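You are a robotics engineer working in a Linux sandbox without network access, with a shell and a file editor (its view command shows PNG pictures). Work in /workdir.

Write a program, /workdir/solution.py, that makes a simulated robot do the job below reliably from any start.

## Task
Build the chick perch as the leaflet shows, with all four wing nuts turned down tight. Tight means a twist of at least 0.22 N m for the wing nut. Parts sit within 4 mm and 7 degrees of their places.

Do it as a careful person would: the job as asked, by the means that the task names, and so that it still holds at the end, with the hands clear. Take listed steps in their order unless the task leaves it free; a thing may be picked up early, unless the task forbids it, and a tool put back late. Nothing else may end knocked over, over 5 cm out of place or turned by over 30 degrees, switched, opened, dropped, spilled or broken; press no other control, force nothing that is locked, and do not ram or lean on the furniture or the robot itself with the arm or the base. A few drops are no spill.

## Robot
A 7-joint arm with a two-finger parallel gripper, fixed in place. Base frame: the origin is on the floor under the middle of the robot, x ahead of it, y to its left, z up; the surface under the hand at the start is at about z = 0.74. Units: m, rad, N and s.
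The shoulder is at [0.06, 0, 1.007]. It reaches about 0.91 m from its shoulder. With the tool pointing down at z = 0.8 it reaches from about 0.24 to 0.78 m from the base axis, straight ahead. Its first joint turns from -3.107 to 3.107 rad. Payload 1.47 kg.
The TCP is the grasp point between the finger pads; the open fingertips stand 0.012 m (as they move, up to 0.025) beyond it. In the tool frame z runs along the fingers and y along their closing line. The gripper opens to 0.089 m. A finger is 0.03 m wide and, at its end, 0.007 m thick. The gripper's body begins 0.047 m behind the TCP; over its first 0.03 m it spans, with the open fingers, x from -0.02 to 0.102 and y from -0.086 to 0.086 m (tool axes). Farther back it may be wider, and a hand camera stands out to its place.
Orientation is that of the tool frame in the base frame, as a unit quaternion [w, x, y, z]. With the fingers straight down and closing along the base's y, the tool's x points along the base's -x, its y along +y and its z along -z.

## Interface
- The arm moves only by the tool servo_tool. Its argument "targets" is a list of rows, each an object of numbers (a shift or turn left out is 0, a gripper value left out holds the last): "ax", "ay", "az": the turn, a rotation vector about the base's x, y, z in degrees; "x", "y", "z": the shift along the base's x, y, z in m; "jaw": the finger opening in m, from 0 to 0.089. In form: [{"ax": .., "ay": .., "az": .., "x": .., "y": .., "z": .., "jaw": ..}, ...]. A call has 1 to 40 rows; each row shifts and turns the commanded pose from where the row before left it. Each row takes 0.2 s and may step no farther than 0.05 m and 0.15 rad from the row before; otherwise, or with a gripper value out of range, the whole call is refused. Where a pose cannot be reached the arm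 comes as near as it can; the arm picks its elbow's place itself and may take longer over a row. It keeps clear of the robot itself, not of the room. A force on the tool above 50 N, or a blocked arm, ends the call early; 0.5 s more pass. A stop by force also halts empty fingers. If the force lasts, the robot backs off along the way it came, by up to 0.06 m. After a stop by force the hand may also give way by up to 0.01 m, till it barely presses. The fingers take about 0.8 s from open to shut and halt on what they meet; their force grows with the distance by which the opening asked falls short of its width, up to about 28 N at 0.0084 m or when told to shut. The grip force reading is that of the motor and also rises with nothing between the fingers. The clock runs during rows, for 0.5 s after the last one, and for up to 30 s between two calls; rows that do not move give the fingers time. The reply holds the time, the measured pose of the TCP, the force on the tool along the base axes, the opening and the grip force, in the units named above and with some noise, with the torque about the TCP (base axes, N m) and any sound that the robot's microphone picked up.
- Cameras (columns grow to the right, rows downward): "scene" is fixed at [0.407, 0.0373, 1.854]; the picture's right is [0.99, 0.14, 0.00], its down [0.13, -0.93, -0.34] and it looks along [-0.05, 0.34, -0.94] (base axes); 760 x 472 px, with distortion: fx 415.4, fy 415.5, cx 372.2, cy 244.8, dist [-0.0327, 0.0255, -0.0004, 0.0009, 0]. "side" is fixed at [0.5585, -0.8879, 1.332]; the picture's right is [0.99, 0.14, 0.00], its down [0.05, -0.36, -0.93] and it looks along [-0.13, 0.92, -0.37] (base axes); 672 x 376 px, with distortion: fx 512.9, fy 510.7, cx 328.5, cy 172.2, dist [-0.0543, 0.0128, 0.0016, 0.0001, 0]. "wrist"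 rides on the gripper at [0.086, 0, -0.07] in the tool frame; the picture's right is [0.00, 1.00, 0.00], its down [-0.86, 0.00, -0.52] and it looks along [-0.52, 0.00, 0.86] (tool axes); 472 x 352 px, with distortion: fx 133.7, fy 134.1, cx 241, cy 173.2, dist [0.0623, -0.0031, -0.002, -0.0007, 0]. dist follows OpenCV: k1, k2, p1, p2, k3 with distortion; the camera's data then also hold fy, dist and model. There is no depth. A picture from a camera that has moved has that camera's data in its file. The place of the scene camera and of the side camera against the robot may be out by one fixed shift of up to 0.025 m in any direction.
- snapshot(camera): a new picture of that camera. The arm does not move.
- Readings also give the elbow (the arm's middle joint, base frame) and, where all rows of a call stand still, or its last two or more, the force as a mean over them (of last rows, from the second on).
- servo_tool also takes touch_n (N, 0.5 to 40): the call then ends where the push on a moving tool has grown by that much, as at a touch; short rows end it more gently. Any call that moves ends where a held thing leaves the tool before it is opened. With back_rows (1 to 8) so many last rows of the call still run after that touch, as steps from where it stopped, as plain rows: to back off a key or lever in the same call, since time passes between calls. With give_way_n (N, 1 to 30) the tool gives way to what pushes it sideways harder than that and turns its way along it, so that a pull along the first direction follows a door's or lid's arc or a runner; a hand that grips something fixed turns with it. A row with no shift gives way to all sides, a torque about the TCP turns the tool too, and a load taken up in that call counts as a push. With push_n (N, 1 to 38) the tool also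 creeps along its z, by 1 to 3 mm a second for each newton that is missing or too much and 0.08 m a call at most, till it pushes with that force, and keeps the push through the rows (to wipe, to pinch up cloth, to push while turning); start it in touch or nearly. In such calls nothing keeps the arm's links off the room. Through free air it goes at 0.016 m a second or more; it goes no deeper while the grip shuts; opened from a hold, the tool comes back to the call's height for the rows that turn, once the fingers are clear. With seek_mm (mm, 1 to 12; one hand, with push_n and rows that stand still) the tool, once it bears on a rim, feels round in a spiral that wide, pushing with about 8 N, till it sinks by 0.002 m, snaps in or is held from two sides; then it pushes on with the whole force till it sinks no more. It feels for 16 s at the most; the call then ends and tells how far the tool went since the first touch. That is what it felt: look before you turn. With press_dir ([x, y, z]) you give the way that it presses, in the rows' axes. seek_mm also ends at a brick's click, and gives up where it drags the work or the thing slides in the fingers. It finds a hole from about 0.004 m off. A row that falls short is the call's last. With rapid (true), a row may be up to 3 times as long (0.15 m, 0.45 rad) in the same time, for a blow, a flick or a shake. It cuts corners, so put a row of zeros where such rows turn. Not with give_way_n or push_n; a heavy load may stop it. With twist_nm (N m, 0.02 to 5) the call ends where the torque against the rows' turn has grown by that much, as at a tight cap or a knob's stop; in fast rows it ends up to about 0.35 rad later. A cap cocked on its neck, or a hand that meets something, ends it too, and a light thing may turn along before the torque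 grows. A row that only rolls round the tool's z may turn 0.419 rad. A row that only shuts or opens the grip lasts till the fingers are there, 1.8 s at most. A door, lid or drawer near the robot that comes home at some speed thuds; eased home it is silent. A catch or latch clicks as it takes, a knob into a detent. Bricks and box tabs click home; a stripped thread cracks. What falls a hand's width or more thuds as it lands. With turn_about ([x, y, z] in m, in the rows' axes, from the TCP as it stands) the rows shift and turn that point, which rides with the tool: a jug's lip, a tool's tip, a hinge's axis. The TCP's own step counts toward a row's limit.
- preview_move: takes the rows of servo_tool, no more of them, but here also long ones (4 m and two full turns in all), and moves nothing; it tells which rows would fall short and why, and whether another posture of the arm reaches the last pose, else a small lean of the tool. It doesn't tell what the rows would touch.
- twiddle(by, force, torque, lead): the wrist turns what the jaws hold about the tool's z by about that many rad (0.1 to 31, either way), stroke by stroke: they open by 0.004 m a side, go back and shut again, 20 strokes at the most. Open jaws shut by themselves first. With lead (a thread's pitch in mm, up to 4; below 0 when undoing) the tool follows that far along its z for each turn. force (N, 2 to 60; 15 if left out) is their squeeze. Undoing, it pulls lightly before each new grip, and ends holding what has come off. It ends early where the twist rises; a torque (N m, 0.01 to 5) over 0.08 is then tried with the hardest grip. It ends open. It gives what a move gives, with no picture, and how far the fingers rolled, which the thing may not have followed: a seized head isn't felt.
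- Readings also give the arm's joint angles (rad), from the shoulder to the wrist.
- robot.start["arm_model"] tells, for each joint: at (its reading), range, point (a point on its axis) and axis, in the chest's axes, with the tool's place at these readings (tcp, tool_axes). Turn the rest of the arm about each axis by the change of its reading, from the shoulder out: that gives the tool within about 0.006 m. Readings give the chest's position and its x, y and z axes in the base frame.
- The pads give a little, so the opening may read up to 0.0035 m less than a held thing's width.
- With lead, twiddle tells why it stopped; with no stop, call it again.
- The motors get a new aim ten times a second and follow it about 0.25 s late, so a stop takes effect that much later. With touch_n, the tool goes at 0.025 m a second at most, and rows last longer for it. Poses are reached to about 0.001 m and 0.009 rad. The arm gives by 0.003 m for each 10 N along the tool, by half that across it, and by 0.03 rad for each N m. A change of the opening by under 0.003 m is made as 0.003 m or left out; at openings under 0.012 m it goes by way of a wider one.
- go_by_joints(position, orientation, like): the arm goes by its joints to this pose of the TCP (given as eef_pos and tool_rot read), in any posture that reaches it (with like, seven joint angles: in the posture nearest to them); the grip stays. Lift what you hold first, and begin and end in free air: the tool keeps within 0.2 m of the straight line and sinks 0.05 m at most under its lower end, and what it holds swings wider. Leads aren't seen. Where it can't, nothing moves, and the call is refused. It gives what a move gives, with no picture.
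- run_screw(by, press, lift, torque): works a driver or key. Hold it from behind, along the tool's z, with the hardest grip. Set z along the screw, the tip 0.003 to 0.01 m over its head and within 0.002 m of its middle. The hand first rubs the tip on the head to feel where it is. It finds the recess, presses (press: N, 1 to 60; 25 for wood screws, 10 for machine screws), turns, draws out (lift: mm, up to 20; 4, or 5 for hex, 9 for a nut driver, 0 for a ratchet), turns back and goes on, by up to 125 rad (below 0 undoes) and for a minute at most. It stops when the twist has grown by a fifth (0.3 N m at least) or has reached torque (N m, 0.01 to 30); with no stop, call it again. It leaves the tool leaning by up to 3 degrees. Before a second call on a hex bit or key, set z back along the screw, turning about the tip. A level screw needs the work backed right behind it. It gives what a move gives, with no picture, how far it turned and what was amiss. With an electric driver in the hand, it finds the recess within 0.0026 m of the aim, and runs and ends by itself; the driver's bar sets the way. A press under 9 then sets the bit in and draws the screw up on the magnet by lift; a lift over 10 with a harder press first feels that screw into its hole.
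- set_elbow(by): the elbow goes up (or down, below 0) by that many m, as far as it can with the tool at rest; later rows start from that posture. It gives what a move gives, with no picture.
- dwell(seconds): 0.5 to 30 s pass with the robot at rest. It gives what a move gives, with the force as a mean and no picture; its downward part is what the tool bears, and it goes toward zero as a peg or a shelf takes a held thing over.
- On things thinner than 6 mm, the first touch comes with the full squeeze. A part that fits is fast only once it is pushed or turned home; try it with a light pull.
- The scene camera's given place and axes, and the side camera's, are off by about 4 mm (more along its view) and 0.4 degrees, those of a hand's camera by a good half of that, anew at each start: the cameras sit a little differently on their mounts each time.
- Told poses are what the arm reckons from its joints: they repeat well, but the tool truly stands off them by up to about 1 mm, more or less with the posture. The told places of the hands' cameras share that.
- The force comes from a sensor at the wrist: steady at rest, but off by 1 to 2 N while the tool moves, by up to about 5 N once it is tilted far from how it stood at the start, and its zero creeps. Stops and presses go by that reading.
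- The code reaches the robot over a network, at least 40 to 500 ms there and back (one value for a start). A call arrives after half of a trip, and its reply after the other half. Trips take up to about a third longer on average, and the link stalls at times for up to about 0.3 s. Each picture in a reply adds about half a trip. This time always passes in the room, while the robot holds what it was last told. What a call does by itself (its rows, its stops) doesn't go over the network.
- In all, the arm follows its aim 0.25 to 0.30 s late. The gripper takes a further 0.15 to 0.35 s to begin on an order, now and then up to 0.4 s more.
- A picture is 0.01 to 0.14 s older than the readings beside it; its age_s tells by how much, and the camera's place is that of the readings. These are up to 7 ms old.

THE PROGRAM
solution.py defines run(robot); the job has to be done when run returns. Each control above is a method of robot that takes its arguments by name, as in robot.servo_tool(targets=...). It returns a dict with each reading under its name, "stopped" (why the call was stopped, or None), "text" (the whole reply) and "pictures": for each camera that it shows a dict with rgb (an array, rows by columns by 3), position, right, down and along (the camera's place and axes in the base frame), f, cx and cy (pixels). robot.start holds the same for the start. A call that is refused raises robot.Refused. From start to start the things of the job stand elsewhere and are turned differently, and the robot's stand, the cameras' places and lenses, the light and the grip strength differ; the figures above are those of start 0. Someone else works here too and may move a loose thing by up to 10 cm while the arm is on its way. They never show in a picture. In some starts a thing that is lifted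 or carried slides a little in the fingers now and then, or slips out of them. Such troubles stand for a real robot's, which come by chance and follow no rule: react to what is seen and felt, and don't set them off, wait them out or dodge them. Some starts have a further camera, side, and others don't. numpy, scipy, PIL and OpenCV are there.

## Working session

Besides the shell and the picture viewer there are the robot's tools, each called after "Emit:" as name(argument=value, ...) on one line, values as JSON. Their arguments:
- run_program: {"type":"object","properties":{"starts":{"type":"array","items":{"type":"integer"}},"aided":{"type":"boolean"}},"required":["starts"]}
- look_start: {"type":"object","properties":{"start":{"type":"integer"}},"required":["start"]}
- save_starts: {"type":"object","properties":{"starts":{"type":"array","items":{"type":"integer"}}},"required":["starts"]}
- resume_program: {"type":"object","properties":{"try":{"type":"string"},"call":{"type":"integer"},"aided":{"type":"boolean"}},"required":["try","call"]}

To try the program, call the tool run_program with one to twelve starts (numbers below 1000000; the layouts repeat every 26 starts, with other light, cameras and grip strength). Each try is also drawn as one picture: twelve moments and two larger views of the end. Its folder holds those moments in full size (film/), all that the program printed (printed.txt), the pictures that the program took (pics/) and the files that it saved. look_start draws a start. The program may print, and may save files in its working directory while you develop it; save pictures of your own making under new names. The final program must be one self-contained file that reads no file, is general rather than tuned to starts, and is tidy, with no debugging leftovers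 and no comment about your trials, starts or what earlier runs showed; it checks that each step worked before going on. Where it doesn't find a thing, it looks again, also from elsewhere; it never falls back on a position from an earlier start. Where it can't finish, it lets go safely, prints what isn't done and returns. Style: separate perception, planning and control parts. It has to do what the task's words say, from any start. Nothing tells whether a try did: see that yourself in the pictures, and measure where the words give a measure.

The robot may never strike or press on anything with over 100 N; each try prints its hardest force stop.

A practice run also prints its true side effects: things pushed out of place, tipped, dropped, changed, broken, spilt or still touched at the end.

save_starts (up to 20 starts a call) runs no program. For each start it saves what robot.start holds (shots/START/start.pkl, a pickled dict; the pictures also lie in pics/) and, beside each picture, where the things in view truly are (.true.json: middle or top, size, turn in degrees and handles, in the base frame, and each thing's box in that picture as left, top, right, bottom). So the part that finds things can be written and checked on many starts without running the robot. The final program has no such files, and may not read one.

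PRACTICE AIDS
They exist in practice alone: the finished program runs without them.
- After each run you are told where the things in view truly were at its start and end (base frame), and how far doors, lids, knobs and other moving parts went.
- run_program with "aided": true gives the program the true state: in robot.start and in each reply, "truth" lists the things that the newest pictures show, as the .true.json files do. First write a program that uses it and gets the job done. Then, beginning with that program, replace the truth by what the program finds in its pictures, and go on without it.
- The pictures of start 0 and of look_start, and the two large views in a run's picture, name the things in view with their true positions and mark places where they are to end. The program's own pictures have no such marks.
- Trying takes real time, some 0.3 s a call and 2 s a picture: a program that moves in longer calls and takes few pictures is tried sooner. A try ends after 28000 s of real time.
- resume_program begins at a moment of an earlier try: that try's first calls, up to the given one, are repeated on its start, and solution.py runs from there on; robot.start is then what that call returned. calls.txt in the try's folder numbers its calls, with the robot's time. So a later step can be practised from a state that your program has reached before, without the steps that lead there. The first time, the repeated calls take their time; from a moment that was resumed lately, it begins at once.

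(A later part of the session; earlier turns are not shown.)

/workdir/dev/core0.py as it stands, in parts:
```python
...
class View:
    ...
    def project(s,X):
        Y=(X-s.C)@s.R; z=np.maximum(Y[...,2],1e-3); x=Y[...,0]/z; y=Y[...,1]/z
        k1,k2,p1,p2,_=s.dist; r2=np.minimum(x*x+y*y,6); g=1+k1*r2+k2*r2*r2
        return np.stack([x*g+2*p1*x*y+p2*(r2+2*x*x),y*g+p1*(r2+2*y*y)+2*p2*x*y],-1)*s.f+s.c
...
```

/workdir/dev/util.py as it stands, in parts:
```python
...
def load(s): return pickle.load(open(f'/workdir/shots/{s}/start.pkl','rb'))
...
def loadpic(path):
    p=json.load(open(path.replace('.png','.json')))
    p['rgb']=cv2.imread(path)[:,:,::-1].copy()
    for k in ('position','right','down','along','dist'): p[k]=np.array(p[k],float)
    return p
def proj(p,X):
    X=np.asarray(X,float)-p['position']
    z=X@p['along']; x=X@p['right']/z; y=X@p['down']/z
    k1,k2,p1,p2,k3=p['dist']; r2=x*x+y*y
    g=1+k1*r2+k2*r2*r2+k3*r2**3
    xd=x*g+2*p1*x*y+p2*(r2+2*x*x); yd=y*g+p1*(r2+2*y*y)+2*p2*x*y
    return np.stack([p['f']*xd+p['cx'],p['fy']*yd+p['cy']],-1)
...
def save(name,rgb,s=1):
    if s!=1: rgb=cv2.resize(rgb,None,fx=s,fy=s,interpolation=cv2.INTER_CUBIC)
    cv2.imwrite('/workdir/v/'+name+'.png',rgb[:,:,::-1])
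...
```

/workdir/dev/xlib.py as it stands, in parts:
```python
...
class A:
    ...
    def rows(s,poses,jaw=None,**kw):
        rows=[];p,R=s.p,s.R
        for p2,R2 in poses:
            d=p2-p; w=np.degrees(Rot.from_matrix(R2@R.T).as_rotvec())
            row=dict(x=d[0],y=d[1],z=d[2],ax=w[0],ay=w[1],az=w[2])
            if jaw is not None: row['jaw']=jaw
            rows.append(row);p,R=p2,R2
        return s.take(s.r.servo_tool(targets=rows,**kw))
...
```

Emit:
run_program(starts=[0,11,19,28,35,44,65,76,101,121], aided=true)

```text
start 0: the program ran to its end; ended at 83 s after 60 calls; force stops 0; side effects: none; picture: runs/019_start0/film.png
truly, at the start (base frame, m): pale rail middle [0.161, 0.561, 0.749], turned 41.0 degrees; stained rail middle [0.103, 0.603, 0.749], turned 42.0 degrees; stained rail middle [0.052, 0.699, 0.749], turned 42.0 degrees; round spacer middle [0.64, 0.353, 0.762], turned -178.0 degrees; round spacer middle [0.514, -0.016, 0.762], turned -54.0 degrees; round spacer middle [0.703, 0.064, 0.762], turned -164.0 degrees; round spacer middle [0.253, 0.224, 0.762], turned 76.0 degrees; round spacer middle [0.586, 0.162, 0.762], turned 90.0 degrees; round spacer middle [0.475, 0.137, 0.762], turned 125.0 degrees; wooden peg middle [0.519, 0.324, 0.765], turned 5.0 degrees; wooden peg middle [0.608, 0.061, 0.767], turned -56.0 degrees; treat cup middle [0.647, 0.223, 0.784], turned -45.0 degrees; small mirror middle [0.7, 0.17, 0.806], turned 45.0 degrees; wing nut middle [0.415, 0.187, 0.75], turned -114.0 degrees; wing nut middle [0.661, 0.126, 0.75], turned -28.0 degrees; wing nut middle [0.39, 0.123, 0.75], turned -88.0 degrees
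truly, at the end (base frame, m): pale rail middle [0.161, 0.561, 0.749], turned 41.0 degrees; stained rail middle [0.103, 0.603, 0.749], turned 42.0 degrees; stained rail middle [0.052, 0.699, 0.749], turned 42.0 degrees; round spacer middle [0.64, 0.353, 0.762], turned -178.0 degrees; round spacer middle [0.514, -0.016, 0.762], turned -54.0 degrees; round spacer middle [0.703, 0.064, 0.762], turned -164.0 degrees; round spacer middle [0.253, 0.224, 0.762], turned 76.0 degrees; round spacer middle [0.586, 0.162, 0.762], turned 90.0 degrees; round spacer middle [0.475, 0.137, 0.762], turned 125.0 degrees; wooden peg middle [0.519, 0.324, 0.765], turned 5.0 degrees; wooden peg middle [0.608, 0.061, 0.767], turned -56.0 degrees; treat cup middle [0.647, 0.223, 0.784], turned -45.0 degrees; small mirror middle [0.7, 0.17, 0.806], turned 45.0 degrees; wing nut middle [0.415, 0.187, 0.75], turned -114.0 degrees; wing nut middle [0.661, 0.126, 0.75], turned -28.0 degrees; wing nut middle [0.39, 0.123, 0.75], turned -88.0 degrees

start 11: the program ran to its end; ended at 85 s after 60 calls; force stops 0; side effects: none; picture: runs/019_start11/film.png
truly, at the start (base frame, m): pale rail middle [0.114, 0.635, 0.749], turned -133.0 degrees; stained rail middle [0.057, 0.721, 0.749], turned 45.0 degrees; stained rail middle [0.006, 0.764, 0.749], turned 48.0 degrees; round spacer middle [0.226, 0.333, 0.762], turned -77.0 degrees; round spacer middle [0.723, 0.189, 0.762], turned 73.0 degrees; round spacer middle [0.45, 0.131, 0.762], turned 24.0 degrees; round spacer middle [0.476, 0.315, 0.762], turned -164.0 degrees; round spacer middle [0.651, 0.45, 0.762], turned 50.0 degrees; round spacer middle [0.348, 0.26, 0.762], turned 58.0 degrees; wooden peg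 middle [0.48, 0.395, 0.767], turned 5.0 degrees; wooden peg middle [0.705, 0.39, 0.767], turned -21.0 degrees; treat cup middle [0.612, 0.329, 0.784], turned -45.0 degrees; small mirror middle [0.665, 0.276, 0.806], turned 45.0 degrees; wing nut middle [0.617, 0.395, 0.75], turned 144.0 degrees; wing nut middle [0.377, 0.184, 0.75], turned -64.0 degrees; wing nut middle [0.711, 0.264, 0.75], turned -151.0 degrees
truly, at the end (base frame, m): pale rail middle [0.114, 0.635, 0.749], turned -133.0 degrees; stained rail middle [0.057, 0.721, 0.749], turned 45.0 degrees; stained rail middle [0.006, 0.764, 0.749], turned 48.0 degrees; round spacer middle [0.226, 0.333, 0.762], turned -77.0 degrees; round spacer middle [0.723, 0.189, 0.762], turned 73.0 degrees; round spacer middle [0.45, 0.131, 0.762], turned 24.0 degrees; round spacer middle [0.476, 0.315, 0.762], turned -164.0 degrees; round spacer middle [0.651, 0.45, 0.762], turned 50.0 degrees; round spacer middle [0.348, 0.26, 0.762], turned 58.0 degrees; wooden peg middle [0.48, 0.395, 0.767], turned 5.0 degrees; wooden peg middle [0.705, 0.39, 0.767], turned -21.0 degrees; treat cup middle [0.612, 0.329, 0.784], turned -45.0 degrees; small mirror middle [0.665, 0.276, 0.806], turned 45.0 degrees; wing nut middle [0.617, 0.395, 0.75], turned 144.0 degrees; wing nut middle [0.377, 0.184, 0.75], turned -64.0 degrees; wing nut middle [0.711, 0.264, 0.75], turned -151.0 degrees

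start 19: the program ran to its end; ended at 85 s after 61 calls; force stops 0; side effects: none; picture: runs/019_start19/film.png
truly, at the start (base frame, m): pale rail middle [0.455, 0.287, 0.749], turned -5.0 degrees; stained rail middle [0.481, 0.37, 0.749], turned -4.0 degrees; stained rail middle [0.468, 0.487, 0.749], turned -176.0 degrees; round spacer middle [0.491, -0.309, 0.762], turned -100.0 degrees; round spacer middle [0.307, -0.292, 0.762], turned 35.0 degrees; round spacer middle [0.404, -0.298, 0.762], turned -154.0 degrees; round spacer middle [0.641, -0.235, 0.762], turned 161.0 degrees; round spacer middle [0.288, -0.192, 0.762], turned -160.0 degrees; round spacer middle [0.456, -0.402, 0.762], turned 77.0 degrees; wooden peg middle [0.327, -0.371, 0.767], turned -79.0 degrees; wooden peg middle [0.646, 0.041, 0.767], turned -26.0 degrees; treat cup middle [0.565, -0.3, 0.784], turned -90.0 degrees; small mirror middle [0.565, -0.375, 0.806], turned 0.0 degrees; wing nut middle [0.373, -0.236, 0.75], turned 61.0 degrees; wing nut middle [0.391, -0.168, 0.75], turned 63.0 degrees; wing nut middle [0.297, 0.036, 0.75], turned -169.0 degrees
truly, at the end (base frame, m): pale rail middle [0.455, 0.287, 0.749], turned -5.0 degrees; stained rail middle [0.481, 0.37, 0.749], turned -4.0 degrees; stained rail middle [0.468, 0.487, 0.749], turned -176.0 degrees; round spacer middle [0.491, -0.309, 0.762], turned -100.0 degrees; round spacer middle [0.307, -0.292, 0.762], turned 35.0 degrees; round spacer middle [0.404, -0.298, 0.762], turned -154.0 degrees; round spacer middle [0.641, -0.235, 0.762], turned 161.0 degrees; round spacer middle [0.288, -0.192, 0.762], turned -160.0 degrees; round spacer middle [0.456, -0.402, 0.762], turned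 77.0 degrees; wooden peg middle [0.327, -0.371, 0.767], turned -79.0 degrees; wooden peg middle [0.646, 0.041, 0.767], turned -26.0 degrees; treat cup middle [0.565, -0.3, 0.784], turned -90.0 degrees; small mirror middle [0.565, -0.375, 0.806], turned 0.0 degrees; wing nut middle [0.373, -0.236, 0.75], turned 61.0 degrees; wing nut middle [0.391, -0.168, 0.75], turned 63.0 degrees; wing nut middle [0.297, 0.036, 0.75], turned -169.0 degrees

start 28: the program ran to its end; ended at 81 s after 60 calls; force stops 0; side effects: none; picture: runs/019_start28/film.png
truly, at the start (base frame, m): pale rail middle [0.154, 0.6, 0.749], turned 46.0 degrees; stained rail middle [0.092, 0.653, 0.749], turned 37.0 degrees; stained rail middle [0.005, 0.741, 0.749], turned -133.0 degrees; round spacer middle [0.504, 0.098, 0.762], turned -56.0 degrees; round spacer middle [0.697, 0.083, 0.762], turned 48.0 degrees; round spacer middle [0.36, 0.191, 0.762], turned 48.0 degrees; round spacer middle [0.434, 0.114, 0.762], turned -122.0 degrees; round spacer middle [0.277, 0.201, 0.762], turned -34.0 degrees; round spacer middle [0.515, -0.003, 0.762], turned 143.0 degrees; wooden peg middle [0.707, 0.139, 0.767], turned -46.0 degrees; wooden peg middle [0.585, 0.348, 0.767], turned -29.0 degrees; treat cup middle [0.612, 0.258, 0.784], turned -45.0 degrees; small mirror middle [0.665, 0.205, 0.806], turned 45.0 degrees; wing nut middle [0.596, 0.056, 0.75], turned -107.0 degrees; wing nut middle [0.563, 0.191, 0.75], turned -32.0 degrees; wing nut middle [0.515, 0.267, 0.75], turned 78.0 degrees
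truly, at the end (base frame, m): pale rail middle [0.154, 0.6, 0.749], turned 46.0 degrees; stained rail middle [0.092, 0.653, 0.749], turned 37.0 degrees; stained rail middle [0.005, 0.741, 0.749], turned -133.0 degrees; round spacer middle [0.504, 0.098, 0.762], turned -56.0 degrees; round spacer middle [0.697, 0.083, 0.762], turned 48.0 degrees; round spacer middle [0.36, 0.191, 0.762], turned 48.0 degrees; round spacer middle [0.434, 0.114, 0.762], turned -122.0 degrees; round spacer middle [0.277, 0.201, 0.762], turned -34.0 degrees; round spacer middle [0.515, -0.003, 0.762], turned 143.0 degrees; wooden peg middle [0.707, 0.139, 0.767], turned -46.0 degrees; wooden peg middle [0.585, 0.348, 0.767], turned -29.0 degrees; treat cup middle [0.612, 0.258, 0.784], turned -45.0 degrees; small mirror middle [0.665, 0.205, 0.806], turned 45.0 degrees; wing nut middle [0.596, 0.056, 0.75], turned -107.0 degrees; wing nut middle [0.563, 0.191, 0.75], turned -32.0 degrees; wing nut middle [0.515, 0.267, 0.75], turned 78.0 degrees

start 35: the program ran to its end; ended at 81 s after 61 calls; force stops 0; side effects: none; picture: runs/019_start35/film.png
truly, at the start (base frame, m): pale rail middle [0.485, 0.439, 0.749], turned -5.0 degrees; stained rail middle [0.51, 0.503, 0.749], turned 0.0 degrees; stained rail middle [0.488, 0.639, 0.749], turned 5.0 degrees; round spacer middle [0.327, -0.005, 0.762], turned -79.0 degrees; round spacer middle [0.453, -0.29, 0.762], turned -86.0 degrees; round spacer middle [0.491, -0.113, 0.762], turned 120.0 degrees; round spacer middle [0.573, -0.351, 0.762], turned -164.0 degrees; round spacer middle [0.401, -0.155, 0.762], turned -26.0 degrees; round spacer middle [0.471, -0.016, 0.762], turned -146.0 degrees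; wooden peg middle [0.583, -0.294, 0.767], turned -141.0 degrees; wooden peg middle [0.679, 0.005, 0.767], turned 65.0 degrees; treat cup middle [0.615, -0.15, 0.784], turned -90.0 degrees; small mirror middle [0.615, -0.225, 0.806], turned 0.0 degrees; wing nut middle [0.375, -0.244, 0.75], turned 142.0 degrees; wing nut middle [0.677, 0.091, 0.75], turned -56.0 degrees; wing nut middle [0.722, -0.218, 0.75], turned 144.0 degrees
truly, at the end (base frame, m): pale rail middle [0.485, 0.439, 0.749], turned -5.0 degrees; stained rail middle [0.51, 0.503, 0.749], turned 0.0 degrees; stained rail middle [0.488, 0.639, 0.749], turned 5.0 degrees; round spacer middle [0.327, -0.005, 0.762], turned -79.0 degrees; round spacer middle [0.453, -0.29, 0.762], turned -86.0 degrees; round spacer middle [0.491, -0.113, 0.762], turned 120.0 degrees; round spacer middle [0.573, -0.351, 0.762], turned -164.0 degrees; round spacer middle [0.401, -0.155, 0.762], turned -26.0 degrees; round spacer middle [0.471, -0.016, 0.762], turned -146.0 degrees; wooden peg middle [0.583, -0.294, 0.767], turned -141.0 degrees; wooden peg middle [0.679, 0.005, 0.767], turned 65.0 degrees; treat cup middle [0.615, -0.15, 0.784], turned -90.0 degrees; small mirror middle [0.615, -0.225, 0.806], turned 0.0 degrees; wing nut middle [0.375, -0.244, 0.75], turned 142.0 degrees; wing nut middle [0.677, 0.091, 0.75], turned -56.0 degrees; wing nut middle [0.722, -0.218, 0.75], turned 144.0 degrees

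start 44: the program ran to its end; ended at 86 s after 60 calls; force stops 0; side effects: none; picture: runs/019_start44/film.png
truly, at the start (base frame, m): pale rail middle [0.123, 0.607, 0.749], turned 36.0 degrees; stained rail middle [-0.036, 0.757, 0.749], turned 56.0 degrees; stained rail middle [0.031, 0.647, 0.749], turned 45.0 degrees; round spacer middle [0.394, 0.199, 0.762], turned 82.0 degrees; round spacer middle [0.267, 0.236, 0.762], turned -134.0 degrees; round spacer middle [0.641, 0.046, 0.762], turned -129.0 degrees; round spacer middle [0.512, 0.216, 0.762], turned -46.0 degrees; round spacer middle [0.475, 0.318, 0.762], turned 179.0 degrees; round spacer middle [0.555, 0.47, 0.762], turned 147.0 degrees; wooden peg middle [0.477, 0.505, 0.767], turned 120.0 degrees; wooden peg middle [0.57, 0.108, 0.767], turned 46.0 degrees; treat cup middle [0.612, 0.258, 0.784], turned -45.0 degrees; small mirror middle [0.665, 0.205, 0.806], turned 45.0 degrees; wing nut middle [0.46, 0.083, 0.75], turned -38.0 degrees; wing nut middle [0.541, 0.176, 0.75], turned -157.0 degrees; wing nut middle [0.617, 0.403, 0.75], turned 79.0 degrees
truly, at the end (base frame, m): pale rail middle [0.123, 0.607, 0.749], turned 36.0 degrees; stained rail middle [-0.036, 0.757, 0.749], turned 56.0 degrees; stained rail middle [0.031, 0.647, 0.749], turned 45.0 degrees; round spacer middle [0.394, 0.199, 0.762], turned 82.0 degrees; round spacer middle [0.267, 0.236, 0.762], turned -134.0 degrees; round spacer middle [0.641, 0.046, 0.762], turned -129.0 degrees; round spacer middle [0.512, 0.216, 0.762], turned -46.0 degrees; round spacer middle [0.475, 0.318, 0.762], turned 179.0 degrees; round spacer middle [0.555, 0.47, 0.762], turned 147.0 degrees; wooden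 peg middle [0.477, 0.505, 0.767], turned 120.0 degrees; wooden peg middle [0.57, 0.108, 0.767], turned 46.0 degrees; treat cup middle [0.612, 0.258, 0.784], turned -45.0 degrees; small mirror middle [0.665, 0.205, 0.806], turned 45.0 degrees; wing nut middle [0.46, 0.083, 0.75], turned -38.0 degrees; wing nut middle [0.541, 0.176, 0.75], turned -157.0 degrees; wing nut middle [0.782, 0.285, 0.75], turned 131.0 degrees
short 
tool_rot: [-0.001, 1.0, -0.005, -0.002]
contact_force: [-0.3, -0.4, 0.0]
wrist_torque: [0.06, -0.04, -0.01]
finger_gap: 0.0888
gripper_force: 0.0
joint angles: [-0.086, -0.084, 0.08, 2.243, 0.009, 0.986, 0.0]
elbow: [0.0881, 0.002, 1.3029]
joints allow a turn about the tool's z of: [2.967, -2.967]
chest position: [0.0001, 0.0, 1.007]
chest axes: [[1.0, 0.0, 0.0], [0.0, 1.0, 0.0], [0.0, 0.0, 1.0]]

start 65: the program ran to its end; ended at 80 s after 61 calls; force stops 0; side effects: none; picture: runs/019_start65/film.png
truly, at the start (base frame, m): pale rail middle [0.547, 0.284, 0.749], turned -5.0 degrees; stained rail middle [0.51, 0.353, 0.749], turned 0.0 degrees; stained rail middle [0.506, 0.522, 0.749], turned -153.0 degrees; round spacer middle [0.425, -0.368, 0.762], turned 148.0 degrees; round spacer middle [0.321, -0.341, 0.762], turned 154.0 degrees; round spacer middle [0.813, -0.207, 0.762], turned -75.0 degrees; round spacer middle [0.435, -0.295, 0.762], turned -112.0 degrees; round spacer middle [0.336, 0.133, 0.762], turned -98.0 degrees; round spacer middle [0.471, -0.166, 0.762], turned -141.0 degrees; wooden peg middle [0.647, -0.188, 0.77], turned -117.0 degrees; wooden peg middle [0.694, 0.088, 0.767], turned 71.0 degrees; treat cup middle [0.615, -0.3, 0.784], turned -90.0 degrees; small mirror middle [0.615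, -0.375, 0.806], turned 0.0 degrees; wing nut middle [0.34, -0.131, 0.75], turned 171.0 degrees; wing nut middle [0.524, -0.186, 0.75], turned -95.0 degrees; wing nut middle [0.696, -0.13, 0.75], turned -67.0 degrees
truly, at the end (base frame, m): pale rail middle [0.547, 0.284, 0.749], turned -5.0 degrees; stained rail middle [0.51, 0.353, 0.749], turned 0.0 degrees; stained rail middle [0.506, 0.522, 0.749], turned -153.0 degrees; round spacer middle [0.425, -0.368, 0.762], turned 148.0 degrees; round spacer middle [0.321, -0.341, 0.762], turned 154.0 degrees; round spacer middle [0.813, -0.207, 0.762], turned -75.0 degrees; round spacer middle [0.435, -0.295, 0.762], turned -112.0 degrees; round spacer middle [0.336, 0.133, 0.762], turned -98.0 degrees; round spacer middle [0.471, -0.166, 0.762], turned -141.0 degrees; wooden peg middle [0.647, -0.188, 0.77], turned -117.0 degrees; wooden peg middle [0.694, 0.088, 0.767], turned 71.0 degrees; treat cup middle [0.615, -0.3, 0.784], turned -90.0 degrees; small mirror middle [0.615, -0.375, 0.806], turned 0.0 degrees; wing nut middle [0.34, -0.131, 0.75], turned 171.0 degrees; wing nut middle [0.524, -0.186, 0.75], turned -95.0 degrees; wing nut middle [0.696, -0.13, 0.75], turned -67.0 degrees

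start 76: the program ran to its end; ended at 86 s after 61 calls; force stops 0; side effects: none; picture: runs/019_start76/film.png
truly, at the start (base frame, m): pale rail middle [0.472, 0.335, 0.749], turned 4.0 degrees; stained rail middle [0.441, 0.403, 0.749], turned 1.0 degrees; stained rail middle [0.497, 0.508, 0.749], turned -17.0 degrees; round spacer middle [0.34, -0.376, 0.762], turned -23.0 degrees; round spacer middle [0.464, -0.378, 0.762], turned -20.0 degrees; round spacer middle [0.402, -0.171, 0.762], turned 67.0 degrees; round spacer middle [0.279, -0.236, 0.762], turned 81.0 degrees; round spacer middle [0.694, -0.26, 0.762], turned -7.0 degrees; round spacer middle [0.468, -0.161, 0.762], turned -77.0 degrees; wooden peg middle [0.691, -0.101, 0.767], turned 154.0 degrees; wooden peg middle [0.522, -0.137, 0.767], turned 40.0 degrees; treat cup middle [0.565, -0.25, 0.784], turned -90.0 degrees; small mirror middle [0.565, -0.325, 0.806], turned 0.0 degrees; wing nut middle [0.646, -0.334, 0.75], turned 29.0 degrees; wing nut middle [0.693, -0.387, 0.75], turned -170.0 degrees; wing nut middle [0.303, -0.03, 0.75], turned 142.0 degrees
truly, at the end (base frame, m): pale rail middle [0.472, 0.335, 0.749], turned 4.0 degrees; stained rail middle [0.441, 0.403, 0.749], turned 1.0 degrees; stained rail middle [0.497, 0.508, 0.749], turned -17.0 degrees; round spacer middle [0.34, -0.376, 0.762], turned -23.0 degrees; round spacer middle [0.464, -0.378, 0.762], turned -20.0 degrees; round spacer middle [0.402, -0.171, 0.762], turned 67.0 degrees; round spacer middle [0.279, -0.236, 0.762], turned 81.0 degrees; round spacer middle [0.694, -0.26, 0.762], turned -7.0 degrees; round spacer middle [0.468, -0.161, 0.762], turned -77.0 degrees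; wooden peg middle [0.691, -0.101, 0.767], turned 154.0 degrees; wooden peg middle [0.522, -0.137, 0.767], turned 40.0 degrees; treat cup middle [0.565, -0.25, 0.784], turned -90.0 degrees; small mirror middle [0.565, -0.325, 0.806], turned 0.0 degrees; wing nut middle [0.646, -0.334, 0.75], turned 29.0 degrees; wing nut middle [0.693, -0.387, 0.75], turned -170.0 degrees; wing nut middle [0.303, -0.03, 0.75], turned 142.0 degrees

start 101: the program ran to its end; ended at 86 s after 60 calls; force stops 0; side effects: none; picture: runs/019_start101/film.png
truly, at the start (base frame, m): pale rail middle [0.131, 0.659, 0.749], turned 48.0 degrees; stained rail middle [0.107, 0.735, 0.749], turned -139.0 degrees; stained rail middle [0.002, 0.784, 0.749], turned 35.0 degrees; round spacer middle [0.502, 0.226, 0.762], turned 134.0 degrees; round spacer middle [0.436, 0.117, 0.762], turned 32.0 degrees; round spacer middle [0.392, 0.186, 0.762], turned 116.0 degrees; round spacer middle [0.561, 0.287, 0.762], turned -172.0 degrees; round spacer middle [0.407, 0.262, 0.762], turned -103.0 degrees; round spacer middle [0.551, 0.168, 0.762], turned -73.0 degrees; wooden peg middle [0.69, 0.188, 0.767], turned -123.0 degrees; wooden peg middle [0.524, 0.088, 0.767], turned 167.0 degrees; treat cup middle [0.612, 0.329, 0.784], turned -45.0 degrees; small mirror middle [0.665, 0.276, 0.806], turned 45.0 degrees; wing nut middle [0.48, 0.273, 0.75], turned 47.0 degrees; wing nut middle [0.754, 0.307, 0.75], turned -29.0 degrees; wing nut middle [0.474, 0.634, 0.75], turned -145.0 degrees
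truly, at the end (base frame, m): pale rail middle [0.131, 0.659, 0.749], turned 48.0 degrees; stained rail middle [0.107, 0.735, 0.749], turned -139.0 degrees; stained rail middle [0.002, 0.784, 0.749], turned 35.0 degrees; round spacer middle [0.502, 0.226, 0.762], turned 134.0 degrees; round spacer middle [0.436, 0.117, 0.762], turned 32.0 degrees; round spacer middle [0.392, 0.186, 0.762], turned 116.0 degrees; round spacer middle [0.561, 0.287, 0.762], turned -172.0 degrees; round spacer middle [0.407, 0.262, 0.762], turned -103.0 degrees; round spacer middle [0.551, 0.168, 0.762], turned -73.0 degrees; wooden peg middle [0.69, 0.188, 0.767], turned -123.0 degrees; wooden peg middle [0.524, 0.088, 0.767], turned 167.0 degrees; treat cup middle [0.612, 0.329, 0.784], turned -45.0 degrees; small mirror middle [0.665, 0.276, 0.806], turned 45.0 degrees; wing nut middle [0.48, 0.273, 0.75], turned 47.0 degrees; wing nut middle [0.754, 0.307, 0.75], turned -29.0 degrees; wing nut middle [0.474, 0.634, 0.75], turned -145.0 degrees

start 121: the program ran to its end; ended at 76 s after 60 calls; force stops 0; side effects: none; picture: runs/019_start121/film.png
truly, at the start (base frame, m): pale rail middle [0.064, 0.662, 0.749], turned 38.0 degrees; stained rail middle [0.005, 0.716, 0.749], turned 45.0 degrees; stained rail middle [-0.039, 0.754, 0.749], turned 45.0 degrees; round spacer middle [0.317, 0.295, 0.762], turned -45.0 degrees; round spacer middle [0.38, 0.154, 0.762], turned -175.0 degrees; round spacer middle [0.39, 0.311, 0.762], turned -100.0 degrees; round spacer middle [0.428, 0.238, 0.762], turned 29.0 degrees; round spacer middle [0.066, 0.421, 0.762], turned 36.0 degrees; round spacer middle [0.701, 0.382, 0.762], turned -113.0 degrees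; wooden peg middle [0.673, 0.291, 0.767], turned 53.0 degrees; wooden peg middle [0.444, 0.555, 0.767], turned -147.0 degrees; treat cup middle [0.541, 0.329, 0.784], turned -45.0 degrees; small mirror middle [0.594, 0.276, 0.806], turned 45.0 degrees; wing nut middle [0.531, 0.558, 0.75], turned -5.0 degrees; wing nut middle [0.54, 0.162, 0.75], turned -142.0 degrees; wing nut middle [0.465, 0.297, 0.75], turned -75.0 degrees
truly, at the end (base frame, m): pale rail middle [0.064, 0.662, 0.749], turned 38.0 degrees; stained rail middle [0.005, 0.716, 0.749], turned 45.0 degrees; stained rail middle [-0.039, 0.754, 0.749], turned 45.0 degrees; round spacer middle [0.317, 0.295, 0.762], turned -45.0 degrees; round spacer middle [0.38, 0.154, 0.762], turned -175.0 degrees; round spacer middle [0.39, 0.311, 0.762], turned -100.0 degrees; round spacer middle [0.428, 0.238, 0.762], turned 29.0 degrees; round spacer middle [0.066, 0.421, 0.762], turned 36.0 degrees; round spacer middle [0.701, 0.382, 0.762], turned -113.0 degrees; wooden peg middle [0.673, 0.291, 0.767], turned 53.0 degrees; wooden peg middle [0.444, 0.555, 0.767], turned -147.0 degrees; treat cup middle [0.541, 0.329, 0.784], turned -45.0 degrees; small mirror middle [0.594, 0.276, 0.806], turned 45.0 degrees; wing nut middle [0.531, 0.558, 0.75], turned -5.0 degrees; wing nut middle [0.54, 0.162, 0.75], turned -142.0 degrees; wing nut middle [0.465, 0.297, 0.75], turned -75.0 degrees
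```

```bash
cd /workdir; head -c 300 runs/019_start44/printed.txt; grep -n "" runs/019_start44/calls.txt | sed -n 1,6p; cd dev; cat >> util.py <<'E'
def survey(s):
    f=sorted(glob.glob(f'/workdir/runs/01[89]_start{s}/views.pkl'))[-1]
    views,B,tr=pickle.load(open(f,'rb'))
    for tag,T,p in views:
        p['rgb']=cv2.imdecode(p['rgb'],1)
        for k in ('position','right','down','along','dist'): p[k]=np.array(p[k],float)
    return views,B,tr
SS=[6,0,11,19,28,35,44,65,76,101,121]
E
cat > t.py <<'E'
from util import *
ims=[]
for s in SS:
    V,B,tr=survey(s); ims.append(V[23][2]['rgb'][:290])
ims.append(V[2][2]['rgb'][:290])
save('a',np.vstack([np.hstack(ims[i:i+3]) for i in range(0,12,3)]))
E
python3 t.py
```

```text
short 
tool_rot: [-0.001, 1.0, -0.005, -0.002]
contact_force: [-0.3, -0.4, 0.0]
wrist_torque: [0.06, -0.04, -0.01]
finger_gap: 0.0888
gripper_force: 0.0
joint angles: [-0.086, -0.084, 0.08, 2.243, 0.009, 0.986, 0.0]
elbow: [0.0881, 0.002, 1.3029]
joints allow a turn about the tool's z of: [2.967, -21:1 1.1 s servo_tool
2:2 4.7 s go_by_joints
3:3 8.4 s servo_tool
4:4 8.6 s snapshot
5:5 11.2 s servo_tool
6:6 11.5 s snapshot
```

View /workdir/v/a.png

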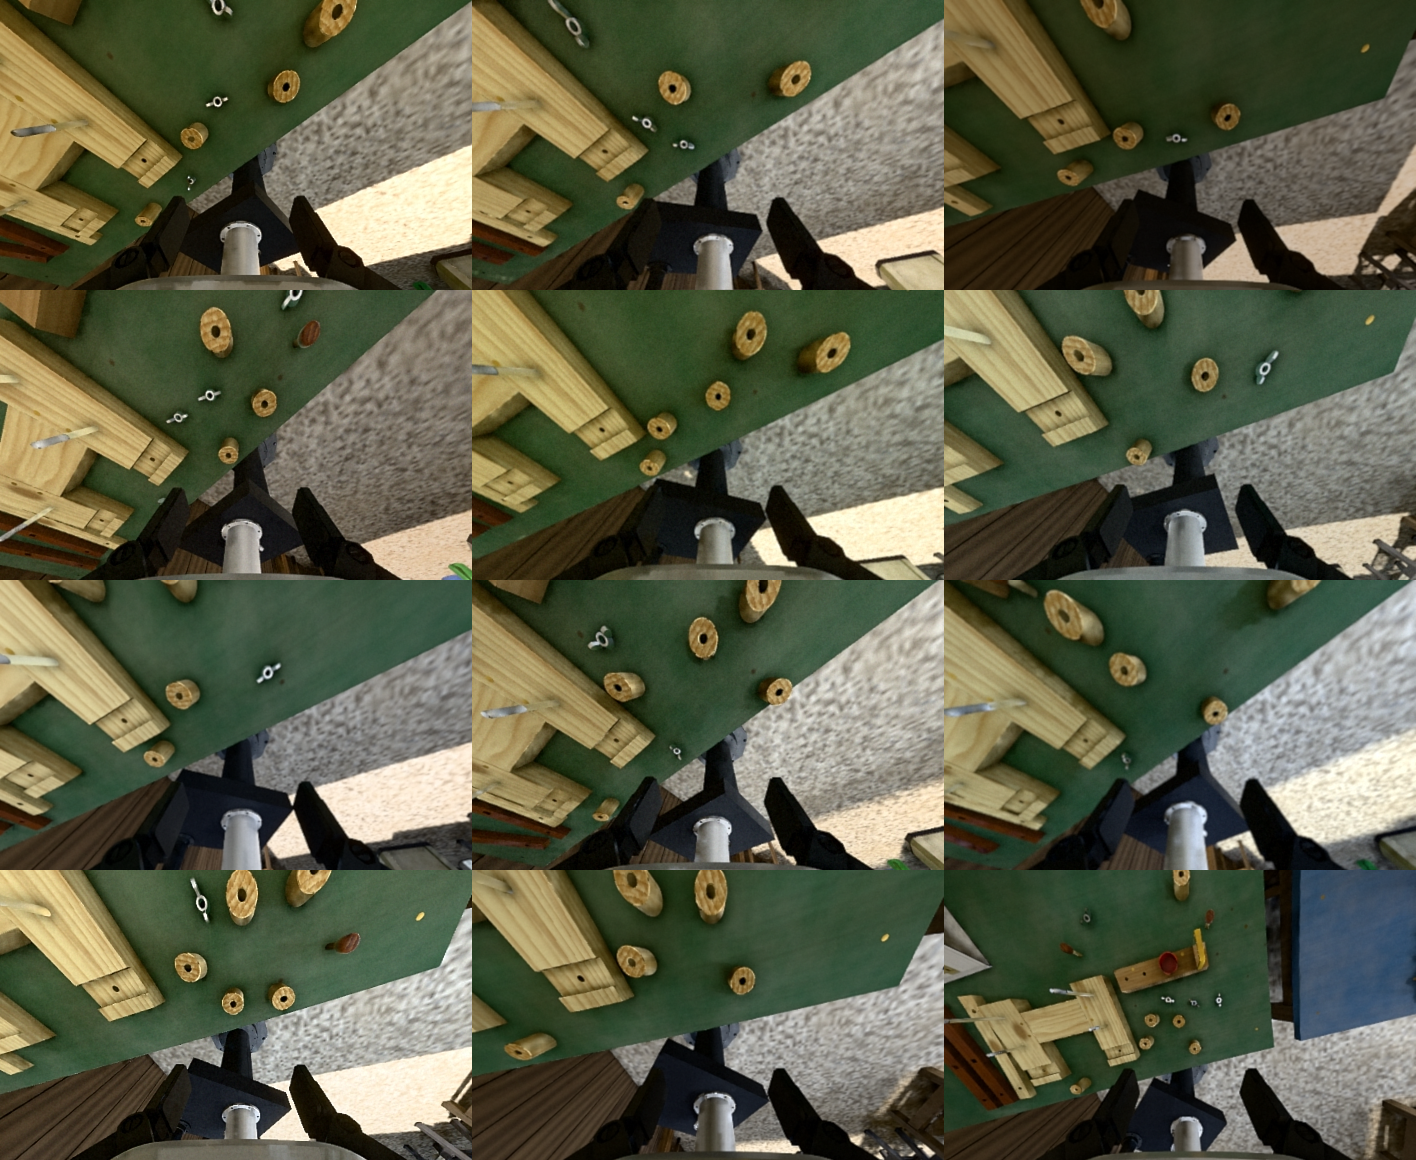

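```bash
cd /workdir/dev; cat > t.py <<'E'
from util import *
np.set_printoptions(precision=2,suppress=True,linewidth=200)
for s in SS:
    V,B,tr=survey(s); ch=[]; cls={}
    for tag,T,p in V:
        im=cv2.GaussianBlur(p['rgb'].astype(np.float32),(0,0),1)+4; L=np.log(im); f=np.dstack([L[...,0]-L[...,1],L[...,2]-L[...,1],L[...,1]])
        g=(f[:270,:,0]<-0.15)&(f[:270,:,1]<-0.08)&(im[:270,:,1]>25); t=np.median(f[:270][g],0); ch.append(t)
        if tag!='low': continue
        pts=[('base',(B@[0.04,0.0,0.038,1])[:3]),('holder',(B@[0.1,-0.26,0.04,1])[:3])]
        for k in tr:
            c=np.array(k['centre']); c[2]=k['foot_top_z'][1]; a=np.radians(k['yaw']); d=np.array([np.cos(a),np.sin(a),0])
            off={'pale rail':0.05,'stained rail':0.05,'round spacer':0.011,'wing nut':0.0055}.get(k['name'],0)
            if k['name']=='wing nut': c[2]=0.753; d=np.cross(d,[0,0,1])
            if k['name']=='treat cup': c[2]=0.795
            pts.append((k['name'],c+d*off))
        for n,c in pts:
            u=proj(p,c)
            if np.hypot(*(c-p['position'])[:2])<0.13 and 5<u[0]<465 and 5<u[1]<185: cls.setdefault(n,[]).append(f[int(u[1]+.5),int(u[0]+.5)]-t)
    ch=np.array(ch); print(s,'table',np.median(ch,0),ch.std(0),' '.join(f"{n.split()[-1][:4] if 'rail' not in n else n[:4]}{np.median(v,0)}" for n,v in sorted(cls.items())))
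E
python3 t.py
```

```text
6 table [-0.28 -0.77  4.14] [0.01 0.07 0.08] base[0.45 0.21 0.75] hold[ 0.59 -0.29  0.27] pale[0.41 0.34 0.84] spac[0.52 0.01 0.53] mirr[ 0.55 -1.24  0.63] stai[ 0.86 -0.13 -0.3 ] cup[ 1.2   0.15 -0.77] nut[0.22 0.64 0.54] peg[ 0.78 -0.28 -0.32]
0 table [-0.31 -0.61  4.17] [0.02 0.07 0.11] base[0.47 0.17 0.82] hold[ 0.58 -0.13  0.37] pale[0.46 0.26 0.9 ] spac[ 0.52 -0.03  0.61] mirr[ 0.56 -1.17  0.6 ] stai[ 0.88  0.1  -0.29] cup[ 1.39  0.15 -1.01] nut[0.23 0.42 0.45] peg[ 0.81 -0.25 -0.28]
11 table [-0.27 -0.77  3.91] [0.02 0.11 0.1 ] base[0.47 0.16 0.69] hold[ 0.62 -0.27  0.26] pale[0.43 0.45 0.99] spac[ 0.54 -0.06  0.54] mirr[ 0.57 -1.2   0.61] stai[ 0.93 -0.23 -0.23] cup[ 1.35  0.17 -0.93] nut[0.25 0.47 0.02] peg[ 0.84 -0.54 -0.34]
19 table [-0.25 -0.56  4.17] [0.01 0.17 0.19] base[0.42 0.1  0.76] hold[ 0.56 -0.18  0.28] pale[0.41 0.42 0.89] spac[ 0.48 -0.08  0.49] mirr[ 0.54 -1.54  0.61] stai[ 0.87 -0.06 -0.31] cup[ 1.37  0.25 -0.99] nut[0.21 0.46 0.8 ] peg[ 0.84 -0.26 -0.39]
28 table [-0.34 -0.68  4.25] [0.02 0.08 0.1 ] base[0.49 0.17 0.72] hold[ 0.6  -0.27  0.28] pale[0.46 0.26 0.77] spac[ 0.52 -0.04  0.5 ] mirr[ 0.57 -1.1   0.5 ] stai[ 0.87 -0.07 -0.36] cup[ 1.21  0.19 -0.77] nut[0.3  0.59 0.78] peg[ 0.8  -0.29 -0.31]
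35 table [-0.34 -0.32  4.38] [0.03 0.03 0.09] base[ 0.43 -0.01  0.73] hold[ 0.52 -0.13  0.36] pale[0.44 0.05 0.88] spac[ 0.48 -0.16  0.46] mirr[ 0.51 -0.98  0.65] stai[ 0.86 -0.11 -0.31] cup[ 1.3   0.21 -1.07] nut[0.19 0.25 0.28] peg[ 0.74 -0.27 -0.39]
44 table [-0.36 -0.32  4.37] [0.04 0.07 0.15] base[ 0.47 -0.01  0.75] hold[ 0.58 -0.2   0.29] pale[0.46 0.05 0.87] spac[ 0.52 -0.17  0.53] mirr[ 0.65 -1.28  0.66] stai[ 0.97 -0.13 -0.35] cup[ 1.42  0.31 -1.01] nut[0.29 0.28 0.75] peg[ 0.92 -0.5  -0.41]
65 table [-0.35 -0.43  4.27] [0.03 0.04 0.09] base[0.48 0.08 0.84] hold[ 0.58 -0.27  0.23] pale[0.5  0.1  0.77] spac[ 0.54 -0.12  0.55] mirr[ 0.55 -1.04  0.55] stai[ 0.89 -0.04 -0.24] cup[ 1.37  0.24 -1.06] nut[0.19 0.22 0.1 ] peg[ 0.78 -0.47 -0.34]
76 table [-0.49 -0.36  4.28] [0.04 0.04 0.08] base[0.58 0.04 0.85] hold[ 0.66 -0.25  0.29] pale[0.6  0.08 0.78] spac[ 0.58 -0.09  0.65] mirr[ 0.67 -1.22  0.61] stai[ 1.07 -0.01 -0.31] cup[ 1.6   0.36 -1.16] nut[0.37 0.31 0.11] peg[ 0.94 -0.43 -0.46]
101 table [-0.29 -0.37  4.54] [0.03 0.06 0.12] base[0.43 0.01 0.7 ] hold[ 0.52 -0.23  0.24] pale[0.41 0.11 0.87] spac[ 0.46 -0.15  0.48] mirr[ 0.51 -0.98  0.52] stai[ 0.85 -0.04 -0.29] cup[ 1.18  0.24 -0.9 ] nut[0.24 0.28 0.43] peg[ 0.69 -0.21 -0.3 ]
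121 table [-0.39 -0.48  4.21] [0.04 0.07 0.1 ] base[0.52 0.12 0.76] hold[ 0.64 -0.35  0.24] pale[0.58 0.11 0.82] spac[ 0.57 -0.14  0.47] mirr[ 0.61 -1.1   0.47] stai[ 1.04 -0.27 -0.25] cup[ 1.6   0.3  -1.26] nut[0.16 0.25 0.14] peg[ 0.89 -0.42 -0.5 ]
```

```bash
cd /workdir/dev; cat > t.py <<'E'
from util import *
from core0 import *
m=np.load('p1.npy')[:6]
fs=sorted(glob.glob('/workdir/runs/009_start20/pics/*wrist.png'))[-7:]
V=[View(loadpic(f),m) for f in fs]
a=np.radians(24); ex=np.array([np.cos(a),np.sin(a),0]); ey=np.array([-ex[1],ex[0],0])
g=np.arange(-0.025,0.025,0.00025); X,Y=np.meshgrid(g,g[40:-40]); rows=[]
for z in (0.749,0.751,0.753,0.755,0.758,0.761):
    P=np.array([0.3478,-0.3812,z])+X[...,None]*ex+Y[...,None]*ey; r=[]
    for v in V[1:5]+V[6:]:
        uv=v.project(P).astype(np.float32); r.append(cv2.remap(v.rgb,uv[...,0],uv[...,1],cv2.INTER_CUBIC))
    r.append(np.mean(r[:4],0).astype(np.uint8)); rows.append(np.hstack(r))
save('a',np.vstack(rows),1.2)
E
python3 t.py
```

```text
(no output)
```

View /workdir/v/a.png

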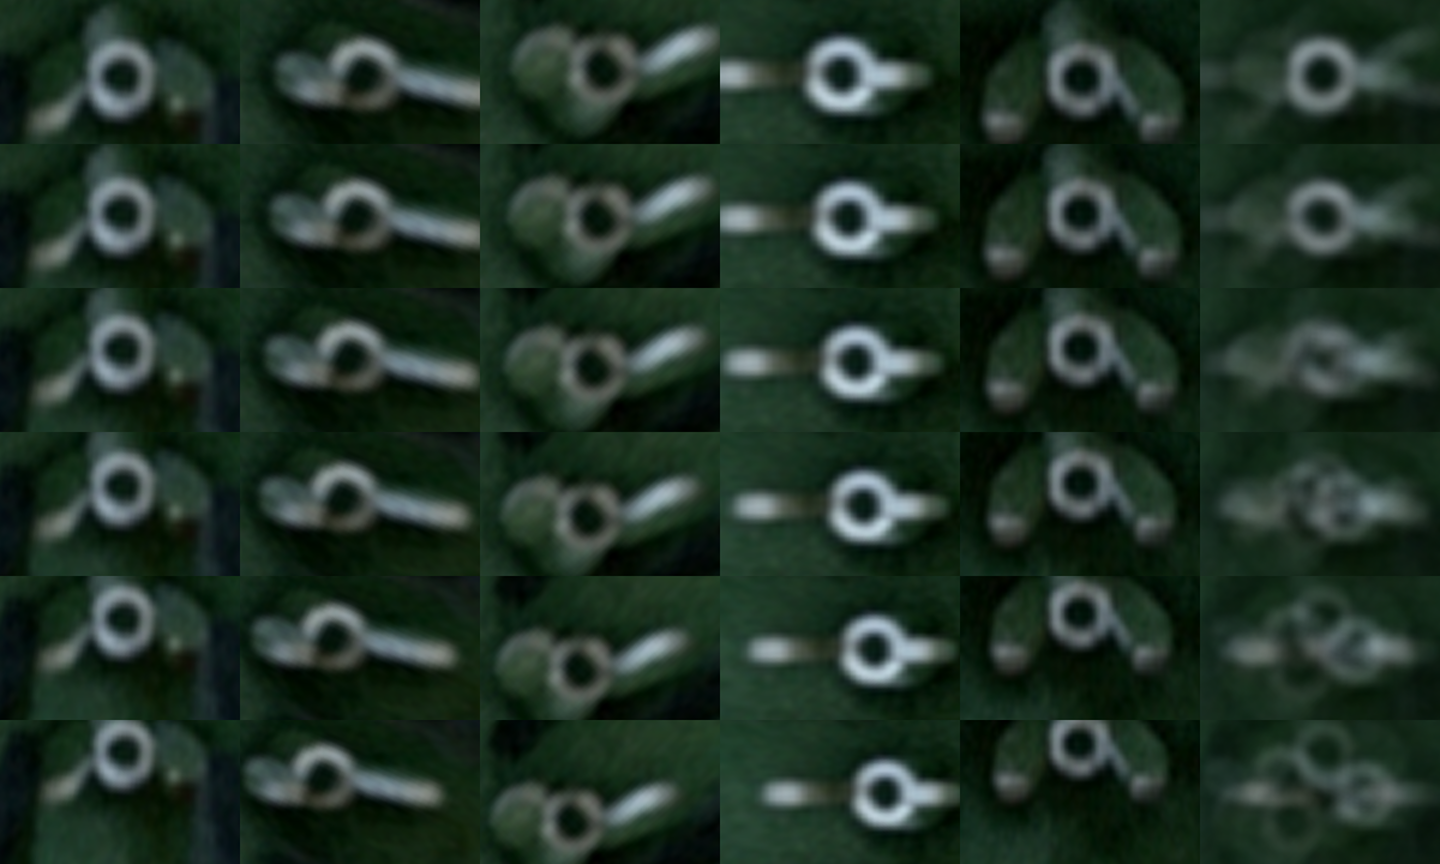

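```bash
cd /workdir/dev; cat > t.py <<'E'
from util import *
ims=[]
fs=sorted(glob.glob('/workdir/runs/017_start20/pics/*wrist.png')); print(len(fs),[f[-13:-10] for f in fs])
for k in (-20,-17,-16,-9,-6,-5): ims.append(loadpic(fs[k])['rgb'][110:280,150:330])
fs=sorted(glob.glob('/workdir/runs/008_start20/pics/*wrist.png')); print(len(fs))
for k in np.linspace(3,len(fs)-1,6).astype(int): ims.append(loadpic(fs[k])['rgb'][110:280,150:330])
save('a',np.clip(np.vstack([np.hstack(ims[i:i+4]) for i in range(0,12,4)])*1.3,0,255).astype(np.uint8),2.1)
E
python3 t.py
```

```text
22 ['114', '117', '120', '127', '130', '137', '140', '146', '148', '152', '160', '169', '172', '175', '180', '182', '189', '191', '196', '198', '202', '205']
26
```

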